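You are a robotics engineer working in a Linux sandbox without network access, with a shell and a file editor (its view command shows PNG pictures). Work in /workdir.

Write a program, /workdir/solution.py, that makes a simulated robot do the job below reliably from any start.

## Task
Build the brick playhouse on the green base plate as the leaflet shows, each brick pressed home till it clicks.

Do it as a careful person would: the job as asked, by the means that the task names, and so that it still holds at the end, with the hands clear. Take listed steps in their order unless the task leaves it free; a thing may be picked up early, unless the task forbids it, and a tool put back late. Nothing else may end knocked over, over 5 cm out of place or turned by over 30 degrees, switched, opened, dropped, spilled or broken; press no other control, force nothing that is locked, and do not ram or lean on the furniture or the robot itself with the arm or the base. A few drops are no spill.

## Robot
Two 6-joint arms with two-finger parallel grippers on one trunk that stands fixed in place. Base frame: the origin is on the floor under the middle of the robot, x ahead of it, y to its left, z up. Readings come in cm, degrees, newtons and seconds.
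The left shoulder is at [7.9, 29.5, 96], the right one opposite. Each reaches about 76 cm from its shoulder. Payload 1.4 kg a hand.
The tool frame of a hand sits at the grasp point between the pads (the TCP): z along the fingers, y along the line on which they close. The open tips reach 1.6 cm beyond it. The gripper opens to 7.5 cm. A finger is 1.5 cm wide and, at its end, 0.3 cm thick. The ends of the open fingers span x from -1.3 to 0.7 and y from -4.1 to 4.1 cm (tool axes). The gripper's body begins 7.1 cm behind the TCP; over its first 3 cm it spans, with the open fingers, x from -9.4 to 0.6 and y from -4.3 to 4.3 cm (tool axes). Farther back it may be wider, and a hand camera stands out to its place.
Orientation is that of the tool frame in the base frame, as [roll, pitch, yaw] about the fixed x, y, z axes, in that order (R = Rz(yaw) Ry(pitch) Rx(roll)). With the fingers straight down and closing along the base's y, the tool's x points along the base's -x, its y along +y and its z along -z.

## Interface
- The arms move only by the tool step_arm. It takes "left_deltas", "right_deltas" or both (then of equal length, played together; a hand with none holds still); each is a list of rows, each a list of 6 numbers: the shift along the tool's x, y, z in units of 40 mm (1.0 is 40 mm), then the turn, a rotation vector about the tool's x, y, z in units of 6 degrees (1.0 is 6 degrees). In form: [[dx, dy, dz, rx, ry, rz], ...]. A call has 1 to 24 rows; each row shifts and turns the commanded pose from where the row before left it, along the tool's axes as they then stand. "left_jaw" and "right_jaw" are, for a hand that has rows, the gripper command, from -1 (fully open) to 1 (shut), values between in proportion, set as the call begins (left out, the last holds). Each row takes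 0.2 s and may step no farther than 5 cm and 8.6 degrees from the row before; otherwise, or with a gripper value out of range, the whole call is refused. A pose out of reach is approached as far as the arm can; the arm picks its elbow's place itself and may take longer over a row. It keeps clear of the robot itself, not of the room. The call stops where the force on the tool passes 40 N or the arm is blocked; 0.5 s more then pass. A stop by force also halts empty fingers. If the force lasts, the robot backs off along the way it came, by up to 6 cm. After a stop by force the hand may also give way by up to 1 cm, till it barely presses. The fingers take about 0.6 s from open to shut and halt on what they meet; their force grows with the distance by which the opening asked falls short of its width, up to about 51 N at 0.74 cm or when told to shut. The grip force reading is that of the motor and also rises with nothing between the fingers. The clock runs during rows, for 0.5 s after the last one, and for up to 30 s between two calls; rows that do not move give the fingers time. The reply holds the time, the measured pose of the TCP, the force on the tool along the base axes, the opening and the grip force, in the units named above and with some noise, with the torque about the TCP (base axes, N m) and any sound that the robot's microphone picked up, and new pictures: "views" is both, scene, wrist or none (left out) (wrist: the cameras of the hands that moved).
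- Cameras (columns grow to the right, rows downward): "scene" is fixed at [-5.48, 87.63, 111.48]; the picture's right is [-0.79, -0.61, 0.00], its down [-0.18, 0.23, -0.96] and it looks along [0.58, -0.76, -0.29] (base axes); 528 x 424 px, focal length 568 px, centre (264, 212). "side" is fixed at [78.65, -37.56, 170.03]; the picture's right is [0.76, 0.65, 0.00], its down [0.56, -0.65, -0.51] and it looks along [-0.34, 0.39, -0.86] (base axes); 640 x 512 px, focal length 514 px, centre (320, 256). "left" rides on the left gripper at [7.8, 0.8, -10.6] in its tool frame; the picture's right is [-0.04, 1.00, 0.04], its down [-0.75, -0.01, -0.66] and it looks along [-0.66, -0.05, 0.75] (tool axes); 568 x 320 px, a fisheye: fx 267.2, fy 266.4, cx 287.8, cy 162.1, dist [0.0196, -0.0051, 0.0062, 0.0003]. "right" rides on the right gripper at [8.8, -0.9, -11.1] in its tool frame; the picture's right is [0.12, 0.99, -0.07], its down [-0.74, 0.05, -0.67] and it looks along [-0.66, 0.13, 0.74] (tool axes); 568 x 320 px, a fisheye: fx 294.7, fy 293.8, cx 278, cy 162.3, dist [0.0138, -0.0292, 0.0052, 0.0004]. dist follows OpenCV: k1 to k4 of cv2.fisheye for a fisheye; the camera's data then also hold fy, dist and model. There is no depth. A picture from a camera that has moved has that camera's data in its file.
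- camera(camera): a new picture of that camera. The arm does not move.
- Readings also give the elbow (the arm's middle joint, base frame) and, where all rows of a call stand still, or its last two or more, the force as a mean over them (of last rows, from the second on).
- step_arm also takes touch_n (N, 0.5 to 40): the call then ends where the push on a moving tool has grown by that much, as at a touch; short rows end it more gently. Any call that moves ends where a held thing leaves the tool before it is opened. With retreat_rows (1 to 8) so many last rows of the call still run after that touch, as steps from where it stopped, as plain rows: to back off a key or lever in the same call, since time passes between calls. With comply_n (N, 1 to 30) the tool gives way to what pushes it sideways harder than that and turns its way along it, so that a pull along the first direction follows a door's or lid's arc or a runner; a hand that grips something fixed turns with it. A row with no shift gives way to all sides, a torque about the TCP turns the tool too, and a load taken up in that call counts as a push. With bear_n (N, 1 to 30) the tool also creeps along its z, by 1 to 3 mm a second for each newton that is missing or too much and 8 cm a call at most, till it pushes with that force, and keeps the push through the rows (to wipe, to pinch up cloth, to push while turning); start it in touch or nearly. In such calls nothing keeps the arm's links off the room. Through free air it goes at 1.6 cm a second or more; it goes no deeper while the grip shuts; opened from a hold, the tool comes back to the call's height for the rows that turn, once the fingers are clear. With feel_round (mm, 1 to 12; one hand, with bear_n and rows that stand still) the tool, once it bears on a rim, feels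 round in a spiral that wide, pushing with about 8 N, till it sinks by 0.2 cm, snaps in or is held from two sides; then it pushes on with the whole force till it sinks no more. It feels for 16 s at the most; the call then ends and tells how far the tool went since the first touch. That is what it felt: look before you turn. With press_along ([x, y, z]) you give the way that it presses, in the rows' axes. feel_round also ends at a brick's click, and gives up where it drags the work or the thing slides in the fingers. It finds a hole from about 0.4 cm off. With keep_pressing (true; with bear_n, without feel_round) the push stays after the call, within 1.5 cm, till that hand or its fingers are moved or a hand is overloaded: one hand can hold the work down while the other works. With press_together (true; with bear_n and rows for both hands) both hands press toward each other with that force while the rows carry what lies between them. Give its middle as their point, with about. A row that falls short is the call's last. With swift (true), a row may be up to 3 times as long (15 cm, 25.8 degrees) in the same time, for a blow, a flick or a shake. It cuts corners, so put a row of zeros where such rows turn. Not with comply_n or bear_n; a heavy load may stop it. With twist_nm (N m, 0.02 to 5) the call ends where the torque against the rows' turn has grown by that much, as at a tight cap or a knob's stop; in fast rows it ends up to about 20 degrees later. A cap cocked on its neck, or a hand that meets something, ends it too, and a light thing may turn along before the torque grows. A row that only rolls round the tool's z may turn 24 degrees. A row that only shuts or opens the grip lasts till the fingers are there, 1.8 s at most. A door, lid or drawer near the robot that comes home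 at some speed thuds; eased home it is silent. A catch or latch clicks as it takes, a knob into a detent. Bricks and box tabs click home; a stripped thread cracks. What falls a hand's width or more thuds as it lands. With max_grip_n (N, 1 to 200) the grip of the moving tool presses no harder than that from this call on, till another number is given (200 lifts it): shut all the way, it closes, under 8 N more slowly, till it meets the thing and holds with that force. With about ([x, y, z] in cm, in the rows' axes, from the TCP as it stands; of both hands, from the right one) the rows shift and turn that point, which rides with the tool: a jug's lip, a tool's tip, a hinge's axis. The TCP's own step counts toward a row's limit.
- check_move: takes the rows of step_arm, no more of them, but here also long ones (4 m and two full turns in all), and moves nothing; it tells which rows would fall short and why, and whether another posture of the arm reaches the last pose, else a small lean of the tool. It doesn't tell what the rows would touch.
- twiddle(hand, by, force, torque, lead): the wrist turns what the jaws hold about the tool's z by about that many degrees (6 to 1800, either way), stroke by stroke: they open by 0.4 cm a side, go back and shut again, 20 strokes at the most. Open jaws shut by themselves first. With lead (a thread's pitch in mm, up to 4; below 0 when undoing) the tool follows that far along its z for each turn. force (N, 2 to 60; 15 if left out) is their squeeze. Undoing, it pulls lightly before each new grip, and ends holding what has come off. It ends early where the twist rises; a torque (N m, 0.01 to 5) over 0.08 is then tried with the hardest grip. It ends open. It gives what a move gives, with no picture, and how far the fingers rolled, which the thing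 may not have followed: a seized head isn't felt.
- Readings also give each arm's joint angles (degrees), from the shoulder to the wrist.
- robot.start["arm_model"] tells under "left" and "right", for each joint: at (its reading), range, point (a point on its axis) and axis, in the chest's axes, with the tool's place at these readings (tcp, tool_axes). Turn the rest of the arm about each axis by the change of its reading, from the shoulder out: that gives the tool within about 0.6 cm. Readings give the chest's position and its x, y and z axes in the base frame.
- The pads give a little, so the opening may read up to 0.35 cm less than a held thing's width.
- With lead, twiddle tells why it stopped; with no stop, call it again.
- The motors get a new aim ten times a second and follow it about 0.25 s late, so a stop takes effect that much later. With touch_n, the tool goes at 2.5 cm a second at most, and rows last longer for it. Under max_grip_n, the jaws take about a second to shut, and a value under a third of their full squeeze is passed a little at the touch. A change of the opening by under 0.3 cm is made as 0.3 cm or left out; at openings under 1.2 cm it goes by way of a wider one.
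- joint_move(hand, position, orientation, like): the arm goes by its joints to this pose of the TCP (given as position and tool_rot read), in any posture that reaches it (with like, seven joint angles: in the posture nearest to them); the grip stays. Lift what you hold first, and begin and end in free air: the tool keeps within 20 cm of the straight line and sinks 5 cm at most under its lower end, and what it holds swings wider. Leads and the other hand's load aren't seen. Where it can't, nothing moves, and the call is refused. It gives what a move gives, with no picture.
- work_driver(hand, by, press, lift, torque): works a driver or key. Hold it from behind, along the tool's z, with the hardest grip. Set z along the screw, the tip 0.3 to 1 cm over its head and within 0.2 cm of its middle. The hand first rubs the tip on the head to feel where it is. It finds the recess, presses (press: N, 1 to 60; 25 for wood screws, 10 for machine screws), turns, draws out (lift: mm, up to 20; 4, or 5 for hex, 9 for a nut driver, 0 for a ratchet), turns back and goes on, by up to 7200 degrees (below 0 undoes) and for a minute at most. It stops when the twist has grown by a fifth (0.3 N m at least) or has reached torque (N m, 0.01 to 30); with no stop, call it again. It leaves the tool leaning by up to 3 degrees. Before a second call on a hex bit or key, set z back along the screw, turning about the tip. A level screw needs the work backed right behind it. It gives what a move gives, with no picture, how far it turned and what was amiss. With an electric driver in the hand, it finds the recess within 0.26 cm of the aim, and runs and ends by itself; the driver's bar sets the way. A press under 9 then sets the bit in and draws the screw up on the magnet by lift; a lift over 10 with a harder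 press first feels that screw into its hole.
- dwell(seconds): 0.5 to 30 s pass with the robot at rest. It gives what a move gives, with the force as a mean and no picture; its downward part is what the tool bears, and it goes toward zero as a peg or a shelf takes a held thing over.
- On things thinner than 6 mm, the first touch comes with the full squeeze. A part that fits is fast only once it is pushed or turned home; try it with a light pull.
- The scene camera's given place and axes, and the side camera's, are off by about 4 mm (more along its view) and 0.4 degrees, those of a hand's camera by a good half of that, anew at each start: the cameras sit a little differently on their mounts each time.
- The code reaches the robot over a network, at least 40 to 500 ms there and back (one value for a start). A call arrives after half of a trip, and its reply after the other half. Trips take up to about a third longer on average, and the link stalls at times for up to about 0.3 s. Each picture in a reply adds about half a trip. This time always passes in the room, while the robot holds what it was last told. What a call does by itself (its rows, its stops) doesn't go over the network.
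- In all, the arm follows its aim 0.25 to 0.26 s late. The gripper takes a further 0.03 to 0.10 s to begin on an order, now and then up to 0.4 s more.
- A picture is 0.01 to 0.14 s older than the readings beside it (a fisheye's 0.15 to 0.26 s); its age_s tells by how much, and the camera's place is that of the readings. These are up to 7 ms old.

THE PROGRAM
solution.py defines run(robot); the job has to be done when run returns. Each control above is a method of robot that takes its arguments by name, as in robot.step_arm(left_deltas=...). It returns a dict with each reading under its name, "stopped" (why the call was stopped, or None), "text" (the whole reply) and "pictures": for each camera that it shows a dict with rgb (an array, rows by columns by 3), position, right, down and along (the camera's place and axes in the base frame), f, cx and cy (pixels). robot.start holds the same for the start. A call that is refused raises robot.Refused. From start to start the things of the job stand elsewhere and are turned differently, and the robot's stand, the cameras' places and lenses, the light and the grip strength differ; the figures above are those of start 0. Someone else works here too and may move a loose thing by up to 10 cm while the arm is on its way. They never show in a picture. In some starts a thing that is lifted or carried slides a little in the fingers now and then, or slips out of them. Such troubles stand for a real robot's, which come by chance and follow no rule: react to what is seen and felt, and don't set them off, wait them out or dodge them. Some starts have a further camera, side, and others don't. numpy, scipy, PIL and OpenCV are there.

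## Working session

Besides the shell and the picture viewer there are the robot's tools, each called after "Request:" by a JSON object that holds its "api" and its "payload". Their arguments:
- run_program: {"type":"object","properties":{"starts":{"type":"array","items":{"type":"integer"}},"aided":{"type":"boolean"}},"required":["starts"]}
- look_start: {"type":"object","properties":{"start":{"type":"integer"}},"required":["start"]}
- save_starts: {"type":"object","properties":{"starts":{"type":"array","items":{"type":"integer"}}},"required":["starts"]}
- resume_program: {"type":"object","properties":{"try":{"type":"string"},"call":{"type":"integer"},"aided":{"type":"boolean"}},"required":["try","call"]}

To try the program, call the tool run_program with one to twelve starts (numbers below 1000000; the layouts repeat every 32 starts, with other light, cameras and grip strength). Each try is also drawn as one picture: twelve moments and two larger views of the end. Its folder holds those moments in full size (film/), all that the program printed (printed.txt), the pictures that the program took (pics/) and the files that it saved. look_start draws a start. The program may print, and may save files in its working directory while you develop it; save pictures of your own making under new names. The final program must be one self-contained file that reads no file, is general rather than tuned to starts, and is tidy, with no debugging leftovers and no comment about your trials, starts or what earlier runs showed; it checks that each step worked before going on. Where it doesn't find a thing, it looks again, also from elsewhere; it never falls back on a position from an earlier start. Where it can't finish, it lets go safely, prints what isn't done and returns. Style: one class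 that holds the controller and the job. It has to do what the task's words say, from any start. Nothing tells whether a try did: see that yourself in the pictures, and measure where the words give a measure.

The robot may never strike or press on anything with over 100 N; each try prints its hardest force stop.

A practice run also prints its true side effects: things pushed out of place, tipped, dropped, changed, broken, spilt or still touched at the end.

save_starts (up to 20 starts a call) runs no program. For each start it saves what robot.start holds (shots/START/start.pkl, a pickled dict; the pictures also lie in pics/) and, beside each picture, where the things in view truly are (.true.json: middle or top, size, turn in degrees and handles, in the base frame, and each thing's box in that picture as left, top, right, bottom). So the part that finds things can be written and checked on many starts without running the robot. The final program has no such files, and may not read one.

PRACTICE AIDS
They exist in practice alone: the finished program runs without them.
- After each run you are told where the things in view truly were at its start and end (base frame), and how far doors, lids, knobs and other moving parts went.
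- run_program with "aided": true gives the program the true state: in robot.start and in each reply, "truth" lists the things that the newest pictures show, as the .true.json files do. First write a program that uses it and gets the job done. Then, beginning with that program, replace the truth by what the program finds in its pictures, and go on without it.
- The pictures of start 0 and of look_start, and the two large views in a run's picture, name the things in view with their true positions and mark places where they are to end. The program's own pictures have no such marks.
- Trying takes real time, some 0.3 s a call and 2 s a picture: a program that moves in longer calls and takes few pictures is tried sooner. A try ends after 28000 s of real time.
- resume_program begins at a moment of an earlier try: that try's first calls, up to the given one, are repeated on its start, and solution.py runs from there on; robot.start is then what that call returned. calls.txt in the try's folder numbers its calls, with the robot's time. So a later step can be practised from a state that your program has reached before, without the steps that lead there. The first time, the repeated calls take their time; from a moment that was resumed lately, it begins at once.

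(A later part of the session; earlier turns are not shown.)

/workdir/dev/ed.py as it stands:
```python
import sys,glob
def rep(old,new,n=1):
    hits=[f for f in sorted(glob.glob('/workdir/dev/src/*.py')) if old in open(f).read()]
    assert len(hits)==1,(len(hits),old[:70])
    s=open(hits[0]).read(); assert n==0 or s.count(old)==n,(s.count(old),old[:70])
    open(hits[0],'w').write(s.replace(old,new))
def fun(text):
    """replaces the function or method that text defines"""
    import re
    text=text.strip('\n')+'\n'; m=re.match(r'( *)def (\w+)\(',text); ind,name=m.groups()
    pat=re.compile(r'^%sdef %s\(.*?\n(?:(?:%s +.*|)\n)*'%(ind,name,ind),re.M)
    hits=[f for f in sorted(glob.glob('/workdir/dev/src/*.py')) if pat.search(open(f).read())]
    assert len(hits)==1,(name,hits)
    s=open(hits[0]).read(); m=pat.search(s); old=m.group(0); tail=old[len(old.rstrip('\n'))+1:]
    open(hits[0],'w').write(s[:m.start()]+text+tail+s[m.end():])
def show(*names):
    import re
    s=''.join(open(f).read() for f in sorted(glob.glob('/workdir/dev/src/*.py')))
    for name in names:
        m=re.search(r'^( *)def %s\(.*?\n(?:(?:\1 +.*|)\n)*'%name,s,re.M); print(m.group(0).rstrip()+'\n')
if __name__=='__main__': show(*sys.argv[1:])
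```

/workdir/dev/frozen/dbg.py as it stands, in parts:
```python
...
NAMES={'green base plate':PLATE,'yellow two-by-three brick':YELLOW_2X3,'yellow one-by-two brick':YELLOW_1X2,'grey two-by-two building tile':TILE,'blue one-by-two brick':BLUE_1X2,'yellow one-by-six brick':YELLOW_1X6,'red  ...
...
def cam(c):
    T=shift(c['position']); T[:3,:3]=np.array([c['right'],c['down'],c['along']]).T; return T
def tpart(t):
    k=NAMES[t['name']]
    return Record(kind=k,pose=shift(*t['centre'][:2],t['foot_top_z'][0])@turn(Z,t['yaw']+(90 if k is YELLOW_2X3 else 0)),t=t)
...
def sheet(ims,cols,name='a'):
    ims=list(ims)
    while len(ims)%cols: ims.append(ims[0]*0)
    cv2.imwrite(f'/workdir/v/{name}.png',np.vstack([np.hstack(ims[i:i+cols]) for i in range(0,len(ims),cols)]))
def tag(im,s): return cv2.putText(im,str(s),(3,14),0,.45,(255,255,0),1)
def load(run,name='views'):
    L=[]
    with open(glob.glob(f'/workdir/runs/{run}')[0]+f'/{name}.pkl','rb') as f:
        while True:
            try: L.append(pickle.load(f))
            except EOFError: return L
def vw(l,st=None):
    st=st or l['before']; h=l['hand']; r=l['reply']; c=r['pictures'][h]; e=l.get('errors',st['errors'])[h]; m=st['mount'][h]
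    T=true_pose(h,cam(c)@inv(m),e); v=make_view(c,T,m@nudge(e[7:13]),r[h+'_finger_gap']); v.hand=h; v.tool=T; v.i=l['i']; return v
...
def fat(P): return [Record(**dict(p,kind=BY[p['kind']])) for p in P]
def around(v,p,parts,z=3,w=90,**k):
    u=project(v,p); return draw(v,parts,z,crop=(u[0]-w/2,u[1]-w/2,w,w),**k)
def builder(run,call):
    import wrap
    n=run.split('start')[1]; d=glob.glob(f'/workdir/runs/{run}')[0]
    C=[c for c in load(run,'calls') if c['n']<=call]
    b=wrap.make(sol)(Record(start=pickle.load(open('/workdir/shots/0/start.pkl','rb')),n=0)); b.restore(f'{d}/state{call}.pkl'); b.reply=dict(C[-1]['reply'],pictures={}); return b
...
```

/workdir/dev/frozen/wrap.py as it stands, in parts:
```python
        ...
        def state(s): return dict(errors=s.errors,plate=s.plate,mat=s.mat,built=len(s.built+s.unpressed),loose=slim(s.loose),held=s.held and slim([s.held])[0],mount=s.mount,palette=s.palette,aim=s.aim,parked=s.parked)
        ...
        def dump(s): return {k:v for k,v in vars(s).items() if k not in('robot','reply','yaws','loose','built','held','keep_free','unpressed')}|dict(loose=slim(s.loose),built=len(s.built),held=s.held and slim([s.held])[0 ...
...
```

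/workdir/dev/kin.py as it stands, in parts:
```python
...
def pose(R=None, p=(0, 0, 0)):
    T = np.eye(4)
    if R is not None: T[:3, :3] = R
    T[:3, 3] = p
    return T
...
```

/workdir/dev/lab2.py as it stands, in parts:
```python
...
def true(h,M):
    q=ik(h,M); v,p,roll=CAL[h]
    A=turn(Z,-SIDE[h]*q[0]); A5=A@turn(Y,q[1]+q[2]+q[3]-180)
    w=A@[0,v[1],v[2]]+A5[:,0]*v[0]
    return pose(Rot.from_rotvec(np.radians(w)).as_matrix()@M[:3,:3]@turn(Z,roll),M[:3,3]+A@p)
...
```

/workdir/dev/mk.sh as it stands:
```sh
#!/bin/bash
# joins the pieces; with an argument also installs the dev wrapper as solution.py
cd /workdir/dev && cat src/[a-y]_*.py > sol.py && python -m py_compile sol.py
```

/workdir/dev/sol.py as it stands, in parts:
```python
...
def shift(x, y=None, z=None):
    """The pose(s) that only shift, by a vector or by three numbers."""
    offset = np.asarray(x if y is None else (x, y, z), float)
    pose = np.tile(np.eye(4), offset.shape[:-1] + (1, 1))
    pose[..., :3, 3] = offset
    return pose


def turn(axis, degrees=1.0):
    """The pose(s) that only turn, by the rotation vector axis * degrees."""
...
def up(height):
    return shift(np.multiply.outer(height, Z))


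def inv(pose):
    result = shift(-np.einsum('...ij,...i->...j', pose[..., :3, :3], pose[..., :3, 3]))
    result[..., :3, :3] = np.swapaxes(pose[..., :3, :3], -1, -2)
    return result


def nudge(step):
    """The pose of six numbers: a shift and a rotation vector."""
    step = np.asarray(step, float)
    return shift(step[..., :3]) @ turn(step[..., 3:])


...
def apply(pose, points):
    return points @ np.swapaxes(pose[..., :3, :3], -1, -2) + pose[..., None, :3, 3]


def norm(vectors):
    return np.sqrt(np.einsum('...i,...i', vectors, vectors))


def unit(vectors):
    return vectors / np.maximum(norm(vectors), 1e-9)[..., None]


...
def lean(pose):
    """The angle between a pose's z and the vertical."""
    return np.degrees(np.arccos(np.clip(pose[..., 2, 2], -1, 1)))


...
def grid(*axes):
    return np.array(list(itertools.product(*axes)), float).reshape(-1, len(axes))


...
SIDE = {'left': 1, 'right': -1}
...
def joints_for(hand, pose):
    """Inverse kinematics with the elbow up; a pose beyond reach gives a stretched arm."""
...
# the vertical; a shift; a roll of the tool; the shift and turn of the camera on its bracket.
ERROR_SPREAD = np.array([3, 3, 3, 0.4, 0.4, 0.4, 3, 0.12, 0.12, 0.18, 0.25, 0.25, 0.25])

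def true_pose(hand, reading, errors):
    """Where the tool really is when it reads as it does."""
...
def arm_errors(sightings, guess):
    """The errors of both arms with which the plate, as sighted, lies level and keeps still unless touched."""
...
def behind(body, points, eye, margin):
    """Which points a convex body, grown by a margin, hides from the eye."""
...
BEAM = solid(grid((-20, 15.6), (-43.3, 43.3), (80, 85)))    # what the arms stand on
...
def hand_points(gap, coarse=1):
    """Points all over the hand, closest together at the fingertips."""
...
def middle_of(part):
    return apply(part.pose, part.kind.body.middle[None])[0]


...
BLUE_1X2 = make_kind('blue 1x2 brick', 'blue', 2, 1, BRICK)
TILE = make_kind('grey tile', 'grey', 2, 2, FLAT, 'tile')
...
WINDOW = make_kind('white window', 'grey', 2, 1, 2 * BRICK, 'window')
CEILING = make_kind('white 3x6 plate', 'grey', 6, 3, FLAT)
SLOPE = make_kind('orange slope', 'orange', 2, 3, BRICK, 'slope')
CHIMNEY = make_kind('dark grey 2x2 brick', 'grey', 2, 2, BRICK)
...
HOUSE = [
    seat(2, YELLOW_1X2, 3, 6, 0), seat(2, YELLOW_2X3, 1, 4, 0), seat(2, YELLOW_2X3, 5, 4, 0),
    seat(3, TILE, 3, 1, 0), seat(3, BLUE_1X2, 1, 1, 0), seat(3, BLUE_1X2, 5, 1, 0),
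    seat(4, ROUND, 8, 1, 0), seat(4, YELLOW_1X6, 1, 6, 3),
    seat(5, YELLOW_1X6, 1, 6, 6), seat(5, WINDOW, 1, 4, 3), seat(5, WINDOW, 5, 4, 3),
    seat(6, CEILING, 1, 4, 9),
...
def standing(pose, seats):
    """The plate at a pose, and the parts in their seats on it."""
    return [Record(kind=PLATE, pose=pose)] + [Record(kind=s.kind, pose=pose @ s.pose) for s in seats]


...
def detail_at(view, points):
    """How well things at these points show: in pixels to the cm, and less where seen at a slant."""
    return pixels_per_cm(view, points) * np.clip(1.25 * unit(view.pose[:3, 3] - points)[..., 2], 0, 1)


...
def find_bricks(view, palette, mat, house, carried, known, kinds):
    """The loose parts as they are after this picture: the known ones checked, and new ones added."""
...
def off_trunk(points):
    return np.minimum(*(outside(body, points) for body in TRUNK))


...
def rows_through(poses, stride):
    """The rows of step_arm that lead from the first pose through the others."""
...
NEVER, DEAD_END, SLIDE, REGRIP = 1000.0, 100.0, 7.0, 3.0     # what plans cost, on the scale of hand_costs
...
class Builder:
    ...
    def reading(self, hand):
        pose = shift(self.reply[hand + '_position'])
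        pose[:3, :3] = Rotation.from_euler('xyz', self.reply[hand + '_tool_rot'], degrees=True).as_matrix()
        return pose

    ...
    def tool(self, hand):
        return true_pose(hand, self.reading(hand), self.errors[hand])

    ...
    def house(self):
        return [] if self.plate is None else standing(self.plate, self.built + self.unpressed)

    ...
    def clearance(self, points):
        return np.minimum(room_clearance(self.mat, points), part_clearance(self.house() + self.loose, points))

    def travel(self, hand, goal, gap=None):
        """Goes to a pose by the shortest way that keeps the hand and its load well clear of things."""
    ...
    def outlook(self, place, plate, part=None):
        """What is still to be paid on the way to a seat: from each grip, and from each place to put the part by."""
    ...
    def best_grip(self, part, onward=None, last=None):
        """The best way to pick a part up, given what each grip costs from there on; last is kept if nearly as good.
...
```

View /workdir/v/a.png

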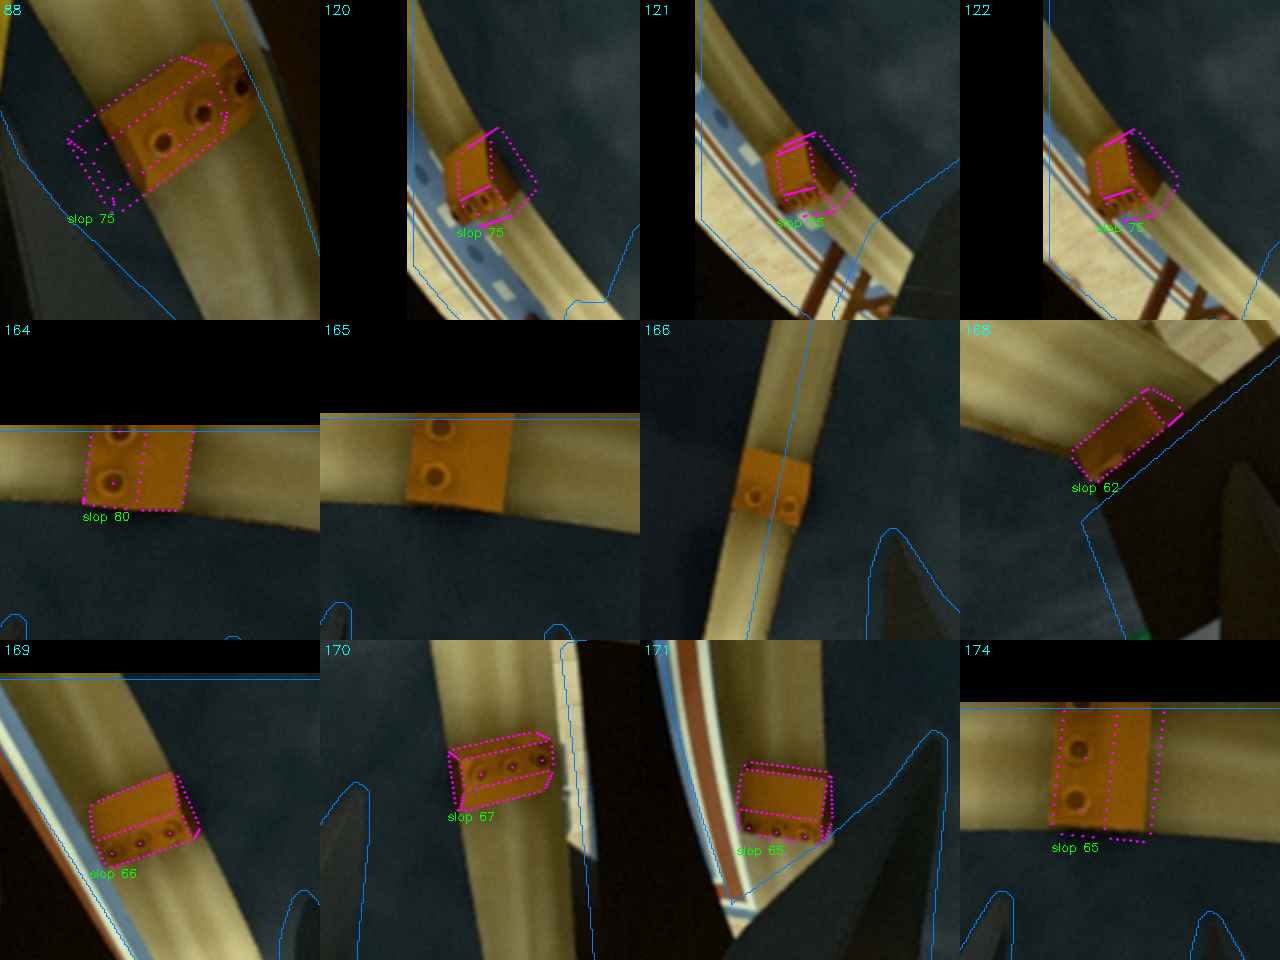

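```bash
cd /workdir/dev && python - <<'EOF'
from dbg import *
L=load('030_start195')
for i,l in enumerate(L[:-1]):
    if l['hand']!='right' or i<16: continue
    a=l['before']['loose']; b=fat(L[i+1]['before']['loose'])
    new=[p for p in b if not any(np.allclose(p.pose,q['pose']) for q in a) and p.score>.72]
    out=[]
    for p in new:
        T=[t for t in l['reply'].get('truth',[]) if norm(np.array(t['centre'])-middle_of(p))<3 and NAMES[t['name']] is p.kind]
        if T: out.append((middle_of(p)-T[0]['centre'])[:2])
    v=vw(l)
    if out: print(i,v.tool[:3,3].round(),joints_for('right',v.tool).round(),'err',np.mean(out,axis=0).round(1),len(out),l['errors']['right'][:7].round(1),l['studs'])
EOF
```

```text
16 [ 40. -47.  88.] [-26.  48.  62.  80.  90.  -0.] err [-0.3 -0. ] 12 [-0.5  3.1 -0.4  0.1 -0.4  0.   0.3] 0
17 [ 43. -24.  83.] [ 9. 49. 72. 69. 90.  1.] err [-0.1  0. ] 2 [-0.4  3.1 -1.9 -0.  -0.2  0.  -0.6] 71
19 [ 17. -35.  90.] [ -2.   5. 130.  71.  99. -20.] err [-0.6 -0. ] 1 [-0.4  3.1 -1.9 -0.  -0.2  0.  -0.6] 0
20 [ 23. -42.  80.] [-22.   6. 144.  31.  91. -69.] err [-0.2 -0.8] 1 [-0.4  3.1 -1.9 -0.  -0.2  0.  -0.6] 0
22 [ 23. -30.  86.] [-24.   4. 136.  58.  77.  61.] err [-0.5 -0.5] 1 [-0.4  3.1 -1.9 -0.  -0.2  0.  -0.6] 0
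23 [ 36. -47.  87.] [-32.  48.  69.  82.  90.  14.] err [-0.9 -0.9] 1 [-0.4  3.1 -1.9 -0.  -0.2  0.  -0.6] 0
24 [ 14. -51.  86.] [-68.  26. 107.  67.  90.  -1.] err [-1.4 -1.1] 1 [-0.4  3.1 -1.9 -0.  -0.2  0.  -0.6] 0
56 [28. -4. 80.] [ 54.  33. 105.  42.  91. -40.] err [-0.5  0.8] 1 [-0.5  3.2 -3.3 -0.5 -0.4 -0.  -1.1] 61
79 [ 29. -30.  80.] [ 11.  10. 138.  33.  90. -61.] err [-0.7 -0.4] 1 [-0.6  3.1 -1.1 -0.9 -0.6  0.   1.7] 0
127 [21. 20. 80.] [66. 66. 46. 65. 79. 83.] err [-0.7  0.5] 1 [-0.6  3.2 -0.3 -1.  -0.5  0.   2.4] 0
164 [ 22. -37.  81.] [-18.  14. 134.  43.  93. -14.] err [-1.4 -0.5] 1 [-0.5  3.3 -0.4 -0.9 -0.4 -0.   2. ] 0
```

```bash
cd /workdir/dev && cat > terr.py <<'EOF'
from dbg import *
import os,re
if not os.path.exists('sight.pkl'):
    D={}
    for d in sorted(glob.glob('/workdir/runs/030*')+glob.glob('/workdir/runs/026*')):
        r=os.path.basename(d); L=load(r); S={}
        for f in glob.glob(d+'/state[0-9]*.pkl'):
            for s in pickle.load(open(f,'rb'))['sightings']: S[s.reading.tobytes()]=s
        out=[]
        for l in L:
            h=l['hand']; R=cam(l['reply']['pictures'][h])@inv(l['before']['mount'][h])
            m=[s for s in S.values() if np.abs(s.reading-R).max()<.004]
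            P=[t for t in l['reply'].get('truth',[]) if 'base' in t['name']]
            if m and P: m[0].true=tpart(P[0]).pose; m[0].i=l['i']; out.append(m[0])
        D[r]=out
    pickle.dump(D,open('sight.pkl','wb'))
D=pickle.load(open('sight.pkl','rb'))
base=sol.ERROR_SPREAD.copy()
for sp in (.4,.15,.07,.03):
    sol.ERROR_SPREAD[:]=base; sol.ERROR_SPREAD[3:6]=sp
    A=[];E=[];Q=[]
    for r,S in D.items():
        if len(S)<30: continue
        for n in (14,30,len(S)):
            W=S[:n]; W=W[:25]+W[25:][-25:]
            e={h:np.zeros(13) for h in SIDE}; e=arm_errors(W,e)
            for h in SIDE:
                P=[(true_pose(h,s.reading,e[h])@s.mount@nudge(e[h][7:])@s.plate,s.true) for s in W if s.hand==h]
                d=np.array([(a-b)[:3,3] for a,b in P]); A.append([n if n<31 else 99,*np.sqrt((d**2).mean(0)),np.sqrt(np.mean([lean(a)**2 for a,b in P]))]); E.append(e[h])
    A=np.array(A);E=np.array(E)
    print(sp,*[A[A[:,0]==n,1:].mean(0) for n in(14,30,99)],'max',A[:,1:].max(0)); print('   ',E.mean(0),E.std(0))
EOF
python terr.py
```

```text
0.4 [0.39 0.38 0.34 0.5 ] [0.61 0.34 0.37 0.44] [0.63 0.33 0.37 0.39] max [1.41 0.87 0.7  1.35]
    [ 0.06  0.44  0.11 -0.39  0.05  0.    0.16  0.03  0.   -0.08 -0.1   0.1   0.05] [1.34 2.4  1.85 0.46 0.48 0.19 2.16 0.13 0.11 0.19 0.15 0.18 0.1 ]
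0.15 [0.26 0.46 0.34 0.5 ] [0.32 0.45 0.37 0.44] [0.31 0.41 0.37 0.39] max [0.75 1.3  0.73 1.33]
    [ 0.06  0.44  0.07 -0.14  0.    0.    0.15  0.03 -0.01 -0.09 -0.1   0.1   0.05] [1.34 2.4  1.81 0.17 0.21 0.11 2.16 0.13 0.14 0.22 0.15 0.18 0.1 ]
0.07 [0.25 0.49 0.34 0.49] [0.28 0.52 0.37 0.44] [0.26 0.48 0.37 0.39] max [0.78 1.58 0.79 1.32]
    [ 0.06  0.44  0.05 -0.04 -0.   -0.    0.14  0.03 -0.02 -0.1  -0.1   0.1   0.06] [1.33 2.4  1.78 0.06 0.08 0.04 2.13 0.13 0.16 0.25 0.15 0.18 0.11]
0.03 [0.25 0.5  0.34 0.49] [0.27 0.55 0.37 0.44] [0.26 0.51 0.37 0.39] max [0.86 1.71 0.81 1.32]
    [ 0.06  0.44  0.03 -0.01 -0.    0.    0.14  0.03 -0.02 -0.11 -0.1   0.1   0.06] [1.33 2.4  1.76 0.01 0.02 0.01 2.12 0.13 0.17 0.26 0.16 0.17 0.11]
```

```bash
cd /workdir/dev && sed -i 's/^for sp in .*/for sp in (.4,(.15,.4,.2),(.08,.4,.2)):/; s/\*np.sqrt((d\*\*2).mean(0)),/*np.sqrt((d**2).mean(0)),*d.std(0)[:2],/' terr.py && python terr.py
```

```text
0.4 [0.39 0.38 0.34 0.19 0.24 0.5 ] [0.61 0.34 0.37 0.19 0.26 0.44] [0.63 0.33 0.37 0.17 0.22 0.39] max [1.41 0.87 0.7  0.49 0.71 1.35]
    [ 0.06  0.44  0.11 -0.39  0.05  0.    0.16  0.03  0.   -0.08 -0.1   0.1   0.05] [1.34 2.4  1.85 0.46 0.48 0.19 2.16 0.13 0.11 0.19 0.15 0.18 0.1 ]
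(0.15, 0.4, 0.2) [0.25 0.41 0.34 0.19 0.27 0.5 ] [0.3  0.4  0.37 0.2  0.29 0.45] [0.3  0.35 0.37 0.18 0.25 0.39] max [0.7  1.04 0.71 0.5  0.94 1.34]
    [ 0.06  0.44  0.08 -0.12  0.01 -0.    0.15  0.03 -0.01 -0.09 -0.1   0.1   0.05] [1.34 2.4  1.86 0.15 0.46 0.14 2.19 0.13 0.13 0.2  0.15 0.18 0.1 ]
(0.08, 0.4, 0.2) [0.25 0.42 0.34 0.19 0.27 0.5 ] [0.26 0.43 0.37 0.21 0.31 0.45] [0.25 0.4  0.37 0.19 0.27 0.39] max [0.64 1.08 0.71 0.5  0.98 1.34]
    [ 0.06  0.44  0.07 -0.04 -0.    0.    0.15  0.03 -0.02 -0.1  -0.1   0.1   0.05] [1.34 2.4  1.87 0.05 0.47 0.14 2.19 0.14 0.13 0.21 0.15 0.18 0.1 ]
```

```bash
cd /workdir/dev && python - <<'EOF'
from ed import *
rep("[3, 3, 3, 0.4, 0.4, 0.4, 3,","[3, 3, 3, 0.15, 0.4, 0.2, 3,")
EOF
sh mk.sh; cat > tbeam.py <<'EOF'
from dbg import *
b=builder('030_start195',562); b.errors['right'][3]=0
b.loose=[]
for kind in (SLOPE,BLUE_1X2):
  for y in (-36,-20,0):
    print(kind.name,y)
    for x in (15.5,16.2,16.9,17.5,18.1):
        row=[]
        for yaw in range(0,180,22):
            p=Record(kind=kind,pose=shift(x,y,b.mat.pose[2,3]-.9)@turn(Z,yaw-94),level=True,score=.8)
            g=b.best_grip(p); row.append('%4d/%2d%s'%(min(g.cost,999),180-lean(g.pose),g.hand[0]))
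        print('  ',x,*row)
EOF
python tbeam.py; python - <<'EOF'
import glob,json
for s in range(32):
    T={}
    for f in glob.glob(f'/workdir/shots/{s}/pics/*.true.json')+glob.glob(f'/workdir/shots/{s}/*.true.json'):
        d=json.load(open(f)); d=d if isinstance(d,list) else d.get('things',d)
        for t in d: T[tuple(t['centre'])]=t['name']
    print(s,[(k,v[:22]) for k,v in sorted(T.items()) if k[0]<20.5],end='; ')
EOF
```

```text
orange slope -36
   15.5    5/22r   11/22r   28/33r    8/33r    2/33r    4/33r   27/33r   11/22r    5/22r
   16.2    4/22r    7/22r   13/22r    8/33r    2/33r    2/33r   10/33r   13/22r    5/22r
   16.9    4/22r   10/22r   27/33r    4/33r    1/22r    2/33r    8/33r   10/22r    4/22r
   17.5    5/22r    5/22r   10/33r    2/33r    1/22r    1/22r    9/22r   11/22r    5/22r
   18.1    5/22r   11/22r    9/33r    2/33r    0/11r    1/22r    5/33r   11/22r    5/22r
orange slope -20
   15.5    5/22r   11/22r   28/33r    8/33r    2/33r    4/33r   27/33r   11/22r    5/22r
   16.2    4/22r    7/22r   13/22l    8/33r    2/33r    2/33r   10/33l   11/22r    5/22r
   16.9    4/22r    7/22r   13/22l    3/33r    1/22r    2/33r   11/22l   10/22r    4/22r
   17.5    4/22r    5/22r   10/33r    2/33r    1/22r    1/22r    9/22l   10/22r    4/22r
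   18.1    5/22r    5/22r    9/33r    2/22r    1/22r    1/22r    4/33r   11/22r    5/22r
orange slope 0
   15.5    5/22l   11/22l   29/33l    8/33l    2/33l    4/33l   27/33l   11/22l    5/22l
   16.2    4/22l    5/22l   12/22l    8/33l    2/33l    2/33l   10/33l   11/22l    5/22l
   16.9    4/22l    6/22l   12/22l    3/33r    1/22l    2/33l    8/33l   10/22l    4/22l
   17.5    4/22l    4/22l   11/33l    2/33r    1/22l    1/22l    8/33l    7/22l    4/22l
   18.1    4/22l    4/22l    9/33l    2/33r    1/22l    1/22l    4/33l   10/22l    4/22l
blue 1x2 brick -36
   15.5    2/33r    8/33r   27/33r    8/33r    2/33r    3/33r   10/33r    9/33r    2/33r
   16.2    2/33r    2/33r   27/33r    8/33r    2/33r    2/33r    8/33r    8/33r    2/33r
   16.9    1/22r    2/33r   10/33r    3/33r    1/22r    1/22r    8/33r    7/22r    1/22r
   17.5    1/22r    1/22r    9/33r    2/33r    1/22r    1/22r    9/33r    2/33r    1/22r
   18.1    0/11r    1/22r    9/33r    1/22r    0/11r    1/22r    3/33r    2/33r    0/11r
blue 1x2 brick -20
   15.5    2/33r    8/33r   27/33r    8/33r    2/33r    3/33r   10/33l    9/33r    2/33r
   16.2    2/33r    2/33r   27/33r    8/33r    2/33r    2/33r    9/33l    8/33r    2/33r
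   16.9    1/22r    2/33r   10/33r    3/33r    1/22r    1/22r    9/22l    7/22r    1/22r
   17.5    1/22r    1/22r    8/33r    2/33r    1/22r    1/22r    9/33r    2/33r    1/22r
   18.1    1/22r    1/22r    8/33r    1/22r    1/22r    1/22r    2/33r    2/33r    1/22r
blue 1x2 brick 0
   15.5    2/33l    8/33l   27/33l    8/33l    2/33l    3/33l   10/33l    9/33l    2/33l
   16.2    2/33l    2/33l   27/33l    8/33l    2/33l    2/33l    8/33l    8/33l    2/33r
   16.9    1/22l    2/33l   11/33l    3/33r    1/22l    1/22l    8/33l    7/22l    1/22l
   17.5    1/22l    1/22l    9/33l    2/33r    1/22l    1/22l    9/33l    2/33r    1/22l
   18.1    1/22l    1/22l    8/22l    1/22r    1/22l    1/22l    2/33l    2/33r    1/22l
0 []; 1 []; 2 []; 3 [((18.1, -35.9, 74.6), 'orange two-by-three sl')]; 4 []; 5 []; 6 []; 7 []; 8 []; 9 []; 10 []; 11 []; 12 []; 13 []; 14 []; 15 []; 16 []; 17 []; 18 []; 19 []; 20 []; 21 []; 22 []; 23 []; 24 []; 25 []; 26 [((18.4, -31.0, 75.4), 'orange two-by-three sl')]; 27 []; 28 []; 29 []; 30 []; 31 []; 
```

```bash
cd /workdir/dev && cat > tbeam.py <<'EOF'
from dbg import *
b=builder('030_start195',562); L=load('030_start195')
b.loose=fat(L[-1]['before']['loose']); print([(p.kind.name,middle_of(p),round(p.score,2)) for p in b.loose])
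p=[p for p in b.loose if p.kind is SLOPE][0]
o=b.outlook(HOUSE[16],b.plate,p)
print(b.best_grip(p).cost,b.best_grip(p,o.onward).cost,o.from_stop.min(),{h:o.onward[h].min() for h in SIDE})
for i in (164,165,174):
    l=L[i]; v=vw(l); K=fat(l['before']['loose'])
    for p in K: p.detail*=p.kind is not SLOPE
    F=find_bricks(v,b.palette['right'],b.mat,b.house(),[],K,[SLOPE,CHIMNEY]); b.loose=F
    for p in F:
        if p.kind is SLOPE: print(i,middle_of(p),lean(p.pose),p.score,p.seen,p.level,b.best_grip(p).cost,b.best_grip(p,o.onward).cost)
EOF
python tbeam.py; ./cl 030_start195 562 594 | cut -c1-150
```

```text
[('dark grey 2x2 brick', array([ 28.14, -48.16,  74.74]), np.float64(0.89)), ('orange slope', array([ 16.91, -36.24,  74.28]), np.float64(0.66)), ('dark grey 2x2 brick', array([ 12.88, -19.96,  74.27]), np.float64(0.6)), ('white window', array([ 53.49, -31.4 ,  76.31]), np.float64(0.64)), ('dark grey 2x2 brick', array([53.75, -9.07, 75.48]), np.float64(0.65)), ('dark grey 2x2 brick', array([ 20.04, -51.57,  75.9 ]), np.float64(0.5))]
4.354966489299379 9.508865304463736 4.507601847105755 {'left': np.float64(1.2691771562324903), 'right': np.float64(0.979717271081755)}
164 [ 16.66 -36.52  74.06] 0.9990486800164322 0.7993632014688073 0.5193798449612403 False 4.356998748784886 9.510897563949241
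165 [ 16.66 -36.52  74.06] 1.067964302029049 0.8002542108340271 0.5193798449612403 False 4.3627692216454355 9.516668036809792
174 [ 16.55 -36.46  73.84] 1.7670406433005947 0.7858434261014678 0.7131782945736435 False 1004.0 1005.346148312872
562 l 0 [42.   0.3 89.9] lag [-0.2 -0.1  0. ] sl 8 gap 7.5 F [ 1. -0.  0.] slack 11 {'gap': 7.5}  
563 l 23 [ 24.4  51.1 101. ] lag [-0.6 -0.3  0. ] sl 1 gap 7.5 F [ 2.  1. -0.] slack -1   
564 r 11 [ 23.2 -37.   81.2] lag [-0.1  0.1 -0. ] sl 8 gap 5.06 F [0. 0. 1.] slack 8 {'gap': np.float64(5.0)}  
565 r 0 [ 23.2 -37.   81.2] lag [-0.1  0.1 -0. ] sl 8 gap 5.06 F [0. 0. 0.] slack 33   
566 r 4 [ 24.1 -36.8  80.5] lag [-0.   0.1  0. ] sl 19 gap 5.06 F [-1.  0.  0.] slack 34 {'gap': np.float64(4.93)}  
567 r 0 [ 24.1 -36.8  80.5] lag [-0.  0.  0.] sl 19 gap 5.06 F [-2. -0.  0.] slack 34   
568 r 18 [ 15.5 -39.6  89.8] lag [0.2 0.1 0. ] sl 25 gap 7.45 F [ 1. -1. -1.] slack 14 {'gap': 7.5}  
569 r 0 [ 15.5 -39.6  89.8] lag [0.2 0.1 0. ] sl 25 gap 7.45 F [ 2. -1. -0.] slack 14   
572 r 27 [ 23.9 -24.9  87.8] lag [ 0.   0.  -0.1] sl 16 gap 7.45 F [-0. -0.  1.] slack 6 {'gap': 7.5}  
573 r 0 [ 23.9 -24.9  87.8] lag [ 0.   0.  -0.1] sl 16 gap 7.45 F [-0.  0.  1.] slack 6   
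575 r 32 [ 11.6 -50.3  83.5] lag [ 0.   0.3 -0. ] sl 25 gap 7.45 F [-0.  0.  0.] slack 4 {'gap': 7.5}  
576 r 0 [ 11.6 -50.3  83.5] lag [ 0.   0.3 -0. ] sl 25 gap 7.45 F [-1. -0.  0.] slack 4   
578 r 33 [ 24.  -36.4  89.2] lag [0.1 0.  0. ] sl 16 gap 7.45 F [ 0. -1. -0.] slack 4 {'gap': 7.5}  
579 r 0 [ 24.  -36.4  89.2] lag [0.1 0.  0. ] sl 16 gap 7.45 F [ 1. -1. -0.] slack 15   
581 r 27 [ 23.6 -40.4  88.7] lag [0.1 0.  0.1] sl 24 gap 7.45 F [-1. -1. -0.] slack 14 {'gap': 7.5}  
582 r 0 [ 23.6 -40.4  88.7] lag [0.1 0.  0.1] sl 24 gap 7.45 F [-0. -0.  1.] slack 14   
584 r 29 [ 31.9 -25.9  86.1] lag [ 0.   0.1 -0.1] sl 3 gap 7.45 F [0. 0. 1.] slack 12 {'gap': 7.5}  
585 r 0 [ 31.9 -25.9  86.1] lag [ 0.   0.1 -0.1] sl 3 gap 7.45 F [ 0. -1. -0.] slack 28   
588 r 28 [ 22.2 -15.6  88.6] lag [ 0.1  0.1 -0. ] sl 16 gap 7.45 F [ 1. -1.  1.] slack 13 {'gap': 7.5}  
589 r 0 [ 22.2 -15.6  88.6] lag [ 0.1  0.1 -0. ] sl 16 gap 7.45 F [ 0. -1. -0.] slack 16   
591 r 28 [ 25.2 -54.3  86.4] lag [0.1 0.1 0. ] sl 16 gap 7.45 F [ 0. -0.  0.] slack 11 {'gap': 7.5}  
592 r 0 [ 25.2 -54.3  86.4] lag [0.1 0.1 0. ] sl 16 gap 7.45 F [-0. -0.  0.] slack 11   
593 r 10 [ 23.2 -36.8  80.5] lag [0.1 0.  0.1] sl 21 gap 4.85 F [ 1. -1. -1.] slack 14 {'gap': np.float64(4.84)}  
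594 r 0 [ 23.2 -36.8  80.5] lag [0.1 0.  0.1] sl 21 gap 4.85 F [ 1. -1. -0.] slack 33   
```

```bash
cd /workdir/dev && python - <<'EOF'
from dbg import *
import os
for d in sorted(glob.glob('/workdir/runs/0[23]*')):
    if not os.path.exists(d+'/log.txt') or "body" not in open(d+'/log.txt').read(): continue
    r=os.path.basename(d)
    for c in load(r,'calls'):
        if 'body' in str(c['reply']['stopped']):
            P=hand_points(4,2); o=off_trunk(apply(c['reading'],P)); A=c['aims']; o2=off_trunk(apply(A,P)).min(axis=1)
            print(r,c['n'],c['hand'],c['reading'][:3,3],'sl %d'%(180-lean(c['reading'])),'clear %.1f'%o.min(),P[o.argmin()],apply(c['reading'],P)[o.argmin()],'path min %.1f'%o2.min(),'goal',A[-1][:3,3],joints_for(c['hand'],c['reading']).round(),c['reply']['stopped'][:60])
EOF
```

```text
(no output)
```

```bash
cd /workdir && grep -h "stopped" runs/0[23]*/log.txt | sed 's/row [0-9]*/row/' | cut -c1-200 | sort | uniq -c | sort -rn | head -12; grep -n "robot's body" runs/0[23]*/log.txt | cut -c1-260 | head -20
```

```text
      6 step 5: the left arm was stopped: out of reach; trying again
      6    !! stopped stopped in row (left hand): the force on the tool passed its limit at 40 N (the readings are from after the stop); the commanded pose is now the measured one 
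      6    !! stopped None ["left hand out of reach, approached as far as the arm can: row (row 1: the arm can't take that pose from this posture; short by 0.6 cm and 0.0 degrees)"]
      5 step 8: the right arm was stopped: out of reach; trying again
      5 step 5: the right arm was stopped: out of reach; trying again
      5    !! stopped stopped in row (right hand): the held thing left the tool; the commanded pose is now the measured one 
      4    !! stopped None .0]
      3 step 1: the right arm was stopped: stopped in row (right hand): the held thing left the tool; the commanded pose is now the measured one; trying again
      3    !! stopped None ["left hand out of reach, approached as far as the arm can: row (row 1: the arm can't take that pose from this posture; short by 0.5 cm and 1.0 degrees)"]
      3    !! stopped None ["left hand out of reach, approached as far as the arm can: row (row 1: the arm can't take that pose from this posture; short by 0.5 cm and 0.0 degrees)"]
      2 step 2: the right arm was stopped: out of reach; trying again
      2    !! stopped stopped in row (right hand): the force on the tool passed its limit at 40 N (the readings are from after the stop); the commanded pose is now the measured one 
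runs/024_start99/log.txt:156:   !! stopped None ["left hand out of reach, approached as far as the arm can: row 13 (row 13: the arm would meet the robot's body; short by 0.6 cm and 1.0 degrees)"]
runs/024_start99/log.txt:187:   !! stopped None ["left hand out of reach, approached as far as the arm can: row 12 (row 12: the arm would meet the robot's body; short by 0.8 cm and 1.0 degrees)"]
runs/025_start154/log.txt:121:   !! stopped None ["left hand out of reach, approached as far as the arm can: row 1 (row 1: the arm would meet the robot's body; short by 0.3 cm and 0.0 degrees)"]
runs/025_start154/log.txt:247:   !! stopped None ["right hand out of reach, approached as far as the arm can: row 15 (row 15: the arm would meet the robot's body; short by 0.4 cm and 0.0 degrees)"]
runs/025_start154/log.txt:250:   !! stopped None ["right hand out of reach, approached as far as the arm can: row 23 (row 23: the arm would meet the robot's body; short by 1.2 cm and 0.0 degrees)"]
runs/025_start154/log.txt:253:   !! stopped None ["right hand out of reach, approached as far as the arm can: row 12 (row 12: the arm would meet the robot's body; short by 0.6 cm and 2.0 degrees)"]
runs/025_start154/log.txt:256:   !! stopped None ["right hand out of reach, approached as far as the arm can: row 2 (row 2: the arm would meet the robot's body; short by 0.4 cm and 0.0 degrees)"]
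runs/025_start154/log.txt:258:   !! stopped None ["right hand out of reach, approached as far as the arm can: row 2 (row 2: the arm would meet the robot's body; short by 1.1 cm and 0.0 degrees)"]
runs/030_start195/log.txt:9:   !! stopped None ["right hand out of reach, approached as far as the arm can: row 17 (row 17: the arm would meet the robot's body; short by 0.6 cm and 5.0 degrees)"]
runs/030_start195/log.txt:11:   !! stopped None ["right hand out of reach, approached as far as the arm can: row 1 (row 1: the arm would meet the robot's body; short by 1.1 cm and 2.0 degrees)"]
```

```bash
cd /workdir/dev && python - <<'EOF'
from dbg import *
import os
for r in ('024_start99','025_start154','030_start195'):
    C=load(r,'calls')
    for k,c in enumerate(C):
        m=re.search(r"row (\d+): the arm would meet the robot's body",c['reply']['text'])
        if m:
            prev=[x for x in C[:k] if x['hand']==c['hand']][-1]['aim']
            rows=np.array(rows_through([prev,*c['aims']],c['k'].get('stride',4)))*(4,4,4,6,6,6); T=prev
            first=24*(c['n']-C[k-1]['n']-1)
            for row in rows[:first+int(m[1])]: T=T@nudge(row)
            P=hand_points(4,2); o=off_trunk(apply(T,P))
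            print(r,c['n'],c['hand'],T[:3,3],'sl %d'%(180-lean(T)),'clear %.1f'%o.min(),P[o.argmin()],apply(T,P)[o.argmin()],joints_for(c['hand'],T).round(),'cam',apply(T,np.array([[8.5,0,-11.]]))[0])
# least clearance that went well
best=[]
for d in sorted(glob.glob('/workdir/runs/02[456]*')+glob.glob('/workdir/runs/030*')):
    r=os.path.basename(d)
    for c in load(r,'calls'):
        if c['ok'] and c['reading'][0,3]<27 and abs(c['reading'][1,3])<48:
            P=hand_points(4,2); o=off_trunk(apply(c['reading'],P)); best.append((o.min(),r,c['n'],P[o.argmin()].tolist(),apply(c['reading'],P)[o.argmin()].round(1).tolist()))
for x in sorted(best)[:12]: print(x)
EOF
```

```text
024_start99 300 left [21.35 32.22 81.81] sl 3 clear 1.5 [11.   3.  -9.5] [10.46 33.6  91.79] [-10.   1. 145.  37.  88.   0.] cam [13.52 31.15 93.24]
024_start99 336 left [21.57 32.29 81.81] sl 3 clear 1.7 [11.   3.  -9.5] [10.68 33.72 91.79] [-10.   1. 144.  37.  88.  -0.] cam [13.73 31.25 93.24]
025_start154 312 left [ 20.44 -13.43  75.88] sl 47 clear -0.6 [-4.85 -5.2  -5.3 ] [ 16.37 -10.13  83.03] [ 61.  43. 108.   2.  50. -51.] cam [27.87 -1.74 77.1 ]
025_start154 552 right [ 19.75 -33.35  81.49] sl 39 clear 0.3 [ 0.6 -2.2  1.6] [ 17.26 -34.02  80.43] [-29.  35. 123.  60.  79.   5.] cam [ 19.22 -34.63  95.32]
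025_start154 557 right [ 19.75 -33.35  81.49] sl 39 clear 0.3 [ 0.6 -2.2  1.6] [ 17.26 -34.02  80.43] [-29.  35. 123.  60.  79.   5.] cam [ 19.22 -34.63  95.32]
025_start154 561 right [ 19.75 -33.35  81.49] sl 39 clear 0.3 [ 0.6 -2.2  1.6] [ 17.26 -34.02  80.43] [-29.  35. 123.  60.  79.   5.] cam [ 19.22 -34.63  95.32]
025_start154 571 right [ 18.63 -31.64  81.39] sl 29 clear -0.3 [ 0.6 -2.2  1.6] [ 16.71 -33.19  80.1 ] [-16.  23. 133.  53.  84.   1.] cam [ 16.21 -32.    95.07]
025_start154 572 right [ 18.93 -31.9   83.54] sl 28 clear 0.0 [ 0.6 -2.2  1.6] [ 17.03 -33.46  82.23] [-16.  19. 131.  58.  84.   1.] cam [ 16.33 -32.18  97.2 ]
030_start195 53 right [ 15.96 -31.15  90.27] sl 16 clear 2.4 [11.   3.  -9.5] [  8.56 -26.98 102.43] [ -7.  -9. 136.  69.  90.   1.] cam [ 10.95 -30.32 103.2 ]
030_start195 54 right [ 17.16 -32.74  90.15] sl 13 clear 2.0 [11.  -3.  -9.5] [  8.32 -33.85 102.02] [-13.  -8. 135.  68.  90.  -1.] cam [ 11.7  -31.53 102.87]
(np.float64(-0.6067439867593691), '025_start154', 313, [-4.8500000000000005, -5.2, -5.3], [16.0, -10.3, 84.9])
(np.float64(-0.4412207116435525), '025_start154', 315, [-4.55, -3.4, -2.6], [16.4, -12.6, 85.1])
(np.float64(-0.4380304346941699), '025_start154', 310, [-4.8500000000000005, -5.2, -5.3], [16.6, -10.3, 84.5])
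(np.float64(-0.4380304346941699), '025_start154', 311, [-4.8500000000000005, -5.2, -5.3], [16.6, -10.3, 84.5])
(np.float64(-0.4049685068856377), '025_start154', 314, [-4.55, -3.4, -2.6], [16.5, -12.6, 85.1])
(np.float64(-0.31827434426125834), '025_start154', 309, [-4.8500000000000005, -5.2, -5.3], [16.7, -10.2, 84.5])
(np.float64(-0.22482686589705736), '025_start154', 584, [0.6, -2.2, 1.6], [16.8, -32.8, 78.9])
(np.float64(-0.21482686589705935), '025_start154', 583, [0.6, -2.2, 1.6], [16.8, -32.8, 78.9])
(np.float64(-0.1999732444008977), '025_start154', 316, [-2.65, -2.55, -0.6], [16.8, -13.1, 84.4])
(np.float64(-0.16356608711951637), '025_start154', 586, [0.6, -2.2, 1.6], [16.8, -32.8, 78.9])
(np.float64(0.0008177690315385178), '025_start154', 582, [0.6, -2.2, 1.6], [17.0, -32.9, 78.8])
(np.float64(0.03501263748034944), '025_start154', 590, [0.6, -2.2, 1.6], [17.0, -32.8, 79.5])
```

```bash
cd /workdir/dev && python - <<'EOF'
from ed import *
fun('''
    def hover(self, hand, pose, part, gap):
        """Goes to a pose over a part, or as far from it as the hand's camera needs to show all of the part."""
        back, higher, pitches = grid(sorted(range(-6, 9), key=abs), (0, 2, 4, 6), (0, 10, 20)).T
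        poses = (shift(np.outer(back, unit(pose[:3, 0] * (1, 1, 0)))) @ up(higher + 0.2 * np.abs(back))
                 @ pose @ turn(Y, pitches))
        cameras, points = poses @ self.mount[hand], apply(part.pose, part.kind.edges[:, 0])
        seen = apply(inv(cameras), points)
        costs = np.hypot(back, 1.5 * higher) / 100 + pitches / 120
        costs += np.maximum((-seen[..., 1] / seen[..., 2]).max(axis=1) - 0.48, 0)
        costs += [behind(BEAM, points, eye, 0.2).mean() for eye in cameras[:, :3, 3]]
        room = self.clearance(apply(poses, hand_points(round(gap), 2))).min(axis=1)
        costs += 2 * ((self.costs(hand, poses) >= NEVER) | (room < min(room[0], 1.2)))
        self.travel(hand, poses[costs.argmin()], gap)
''')
EOF
sh mk.sh; cat > tbeam.py <<'EOF'
from dbg import *
b=builder('030_start195',562); b.errors['right'][3]=0
b.travel=lambda h,p,g: print('   hover',p[:3,3],'sl %d'%(180-lean(p)),'cam',(p@b.mount[h])[:3,3],'top %.2f'%(lambda s:(-s[:,1]/s[:,2]).max())(apply(inv(p@b.mount[h])@part.pose,SLOPE.body.corners)))
for x,z,t in ((18.1,73.3,0),(17.5,73,0),(17.8,73.7,10)):
    part=Record(kind=SLOPE,pose=shift(x,-36,z)@turn(Y,-t)@turn(Z,-94),level=False,score=.8); b.loose=[part]
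    o=b.outlook(HOUSE[16],b.plate,part); g=b.best_grip(part,o.onward); print(g.cost,g.pose[:3,3],180-lean(g.pose))
    b.hover(g.hand,up(4.5)@g.pose,part,5)
EOF
python tbeam.py; cat resume.txt; grep -n "===\|trying" ../runs/030_start217/log.txt | head; ls ../runs/030_start217/state*;  ls ../runs/030_start207/state1*
```

```text
10.836299084295764 [ 17.09 -35.93  74.86] 22.50000000000003
   hover [ 20.08 -36.14  79.96] sl 22 cam [ 16.98 -37.25  92.61] top 0.46
11.035609352146313 [ 17.99 -36.03  74.56] 22.50000000000003
   hover [ 18.99 -36.1   79.26] sl 32 cam [ 18.12 -37.38  92.24] top 0.37
8.914010986745982 [ 18.01 -36.03  75.32] 12.542779275693107
   hover [ 19.01 -36.1   80.02] sl 32 cam [ 18.14 -37.53  92.98] top 0.36
/workdir/runs/026_start170/state170.pkl 1
/workdir/runs/026_start190/state228.pkl 1
/workdir/runs/026_start185/state291.pkl 1
1:[0|0] === 0 making room t 0.0 cpu 0 min 0.0
2:[2|0] === 0 looking round t 9.9 cpu 0 min 0.1
4:[42|18] === 0 step 1 t 119.0 cpu 17 min 2.6
6:[42|18] === 0 yellow 1x2 brick t 119.0 cpu 17 min 2.6
26:[72|27] === 1 yellow 2x3 brick t 178.6 cpu 20 min 5.3
37:[92|32] === 2 yellow 2x3 brick t 222.3 cpu 23 min 6.9
55:[119|40] === 3 grey tile t 282.1 cpu 26 min 9.3
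67:step 3: the grey tile has not clicked; trying again
69:step 3: the grey tile is not where it was; trying again
71:step 3: the dark grey 2x2 brick is not where it was; trying again
../runs/030_start217/state.pkl
../runs/030_start217/state0.pkl
../runs/030_start217/state101.pkl
../runs/030_start217/state119.pkl
../runs/030_start217/state132.pkl
../runs/030_start217/state2.pkl
../runs/030_start217/state42.pkl
../runs/030_start217/state53.pkl
../runs/030_start217/state72.pkl
../runs/030_start217/state82.pkl
../runs/030_start217/state92.pkl
../runs/030_start207/state105.pkl
../runs/030_start207/state135.pkl
../runs/030_start207/state144.pkl
../runs/030_start207/state184.pkl
../runs/030_start207/state193.pkl
```

```bash
cd /workdir/dev && sed -n '55,72p' ../runs/030_start217/log.txt | cut -c1-140; python - <<'EOF'
from dbg import *
L=load('030_start217'); b=builder('030_start217',119); ims=[]
for i in range(45,len(L)):
    l=L[i]; v=vw(l); K=fat(l['before']['loose'])
    T=[t for t in l['reply'].get('truth',[]) if 'tile' in t['name']]
    if not T or detail_at(v,np.array(T[0]['centre']))<9 or not l['studs']: continue
    for p in K: p.detail*=p.kind is not TILE
    H=standing(l['plate'],HOUSE[:3])
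    F=find_bricks(v,b.palette[v.hand],b.mat,H,[],K,[TILE,CHIMNEY,WINDOW,CEILING])
    P=[p for p in F if norm(middle_of(p)-T[0]['centre'])<3]
    print(i,any(p.kind is TILE for p in K),[(p.kind.name,(inv(l['plate']@HOUSE[3].pose)@p.pose)[:3,3],round(p.score,2),round(p.seen,2)) for p in P])
    ims.append(tag(around(v,(l['plate']@HOUSE[3].pose)[:3,3],P,z=2,w=110),i))
sheet(ims[:12],6)
EOF
```

```text
[119|40] === 3 grey tile t 282.1 cpu 26 min 9.3
[119|40] pick grey tile [ 36.34 -22.05  75.86] lean 0 sc 0.82
[129|41]   grip right sc 0.85 slant 0 miss [ 0.08  0.02 -0.15] {'left': -0.29, 'right': -0.22}
[132|42]   held sc 0.75 [-0.01 -0.03  0.02 -0.   -0.23  0.  ] gap 3.06
[134|43]   held sc 0.75 [-0.02  0.   -0.01 -0.   -0.03  0.  ] gap 3.06
[134|43]   seat [-0.2  -0.48  2.51] aside [-0.61 -0.26] rot [ 0.4 -0.2  0.1] Fz -0.7
[136|44]   held sc 0.75 [-0.01  0.    0.02 -0.   -0.01  0.  ] gap 3.06
[136|44]   seat [-0.04 -0.03  0.25] aside [ 0.03 -0.05] rot [ 0.1 -0.   0.1] Fz 3.6
[137|44]   engaged True [] slant 0
[141|45]   off 0.46 [-0.36 -0.2   0.31] right slant 0
[147|46]   off 0.45 [-0.32 -0.26  0.23] right slant 0
[153|47]   off 0.47 [-0.32 -0.26  0.25] right slant 0
step 3: the grey tile has not clicked; trying again
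[155|48] pick grey tile [47.88 -0.26 76.75] lean 0 sc 0.84
step 3: the grey tile is not where it was; trying again
[165|52] pick dark grey 2x2 brick [45.44  4.13 77.35] lean 89 sc 0.63
step 3: the dark grey 2x2 brick is not where it was; trying again
[168|53] pick grey tile [48.07 -0.38 76.67] lean 1 sc 0.85
45 True [('grey tile', array([0.07, 0.4 , 0.5 ]), np.float64(0.85), np.float64(1.0))]
46 True [('grey tile', array([-0.07,  0.36,  0.3 ]), np.float64(0.85), np.float64(1.0))]
47 True [('grey tile', array([0.01, 0.31, 0.33]), np.float64(0.84), np.float64(1.0))]
48 True [('grey tile', array([-0.02,  0.32,  0.36]), np.float64(0.85), np.float64(1.0))]
50 True [('grey tile', array([-0.13,  0.29,  0.24]), np.float64(0.86), np.float64(1.0))]
51 True [('grey tile', array([0.1 , 0.34, 0.21]), np.float64(0.85), np.float64(1.0))]
52 True [('grey tile', array([-0.08,  0.21,  0.17]), np.float64(0.84), np.float64(0.74))]
53 True [('grey tile', array([-0.01,  0.32,  0.36]), np.float64(0.85), np.float64(1.0))]
54 False [('grey tile', array([0.03, 0.29, 0.27]), np.float64(0.85), np.float64(1.0))]
55 True [('grey tile', array([-0.06, -0.1 , -0.11]), np.float64(0.85), np.float64(0.52))]
56 False [('grey tile', array([0.04, 0.35, 0.31]), np.float64(0.85), np.float64(1.0))]
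57 False [('grey tile', array([0.04, 0.27, 0.25]), np.float64(0.84), np.float64(1.0))]
58 True [('grey tile', array([0.03, 0.29, 0.28]), np.float64(0.84), np.float64(1.0))]
59 True [('grey tile', array([0.14, 0.32, 0.17]), np.float64(0.83), np.float64(1.0))]
60 True [('grey tile', array([0.13, 0.59, 0.12]), np.float64(0.86), np.float64(0.52))]
61 True [('grey tile', array([0.03, 0.28, 0.28]), np.float64(0.86), np.float64(1.0))]
62 True [('grey tile', array([0.15, 0.32, 0.15]), np.float64(0.85), np.float64(1.0))]
64 True [('grey tile', array([0.01, 0.33, 0.33]), np.float64(0.85), np.float64(1.0))]
65 True [('grey tile', array([0.15, 0.32, 0.14]), np.float64(0.84), np.float64(1.0))]
67 True [('grey tile', array([0.02, 0.3 , 0.31]), np.float64(0.87), np.float64(1.0))]
68 True [('grey tile', array([ 0.17,  0.81, -0.09]), np.float64(0.86), np.float64(0.52))]
69 False []
70 False [('grey tile', array([-0.03,  0.38,  0.4 ]), np.float64(0.86), np.float64(0.73))]
71 True [('grey tile', array([-0.06,  0.33,  0.44]), np.float64(0.74), np.float64(1.0))]
```

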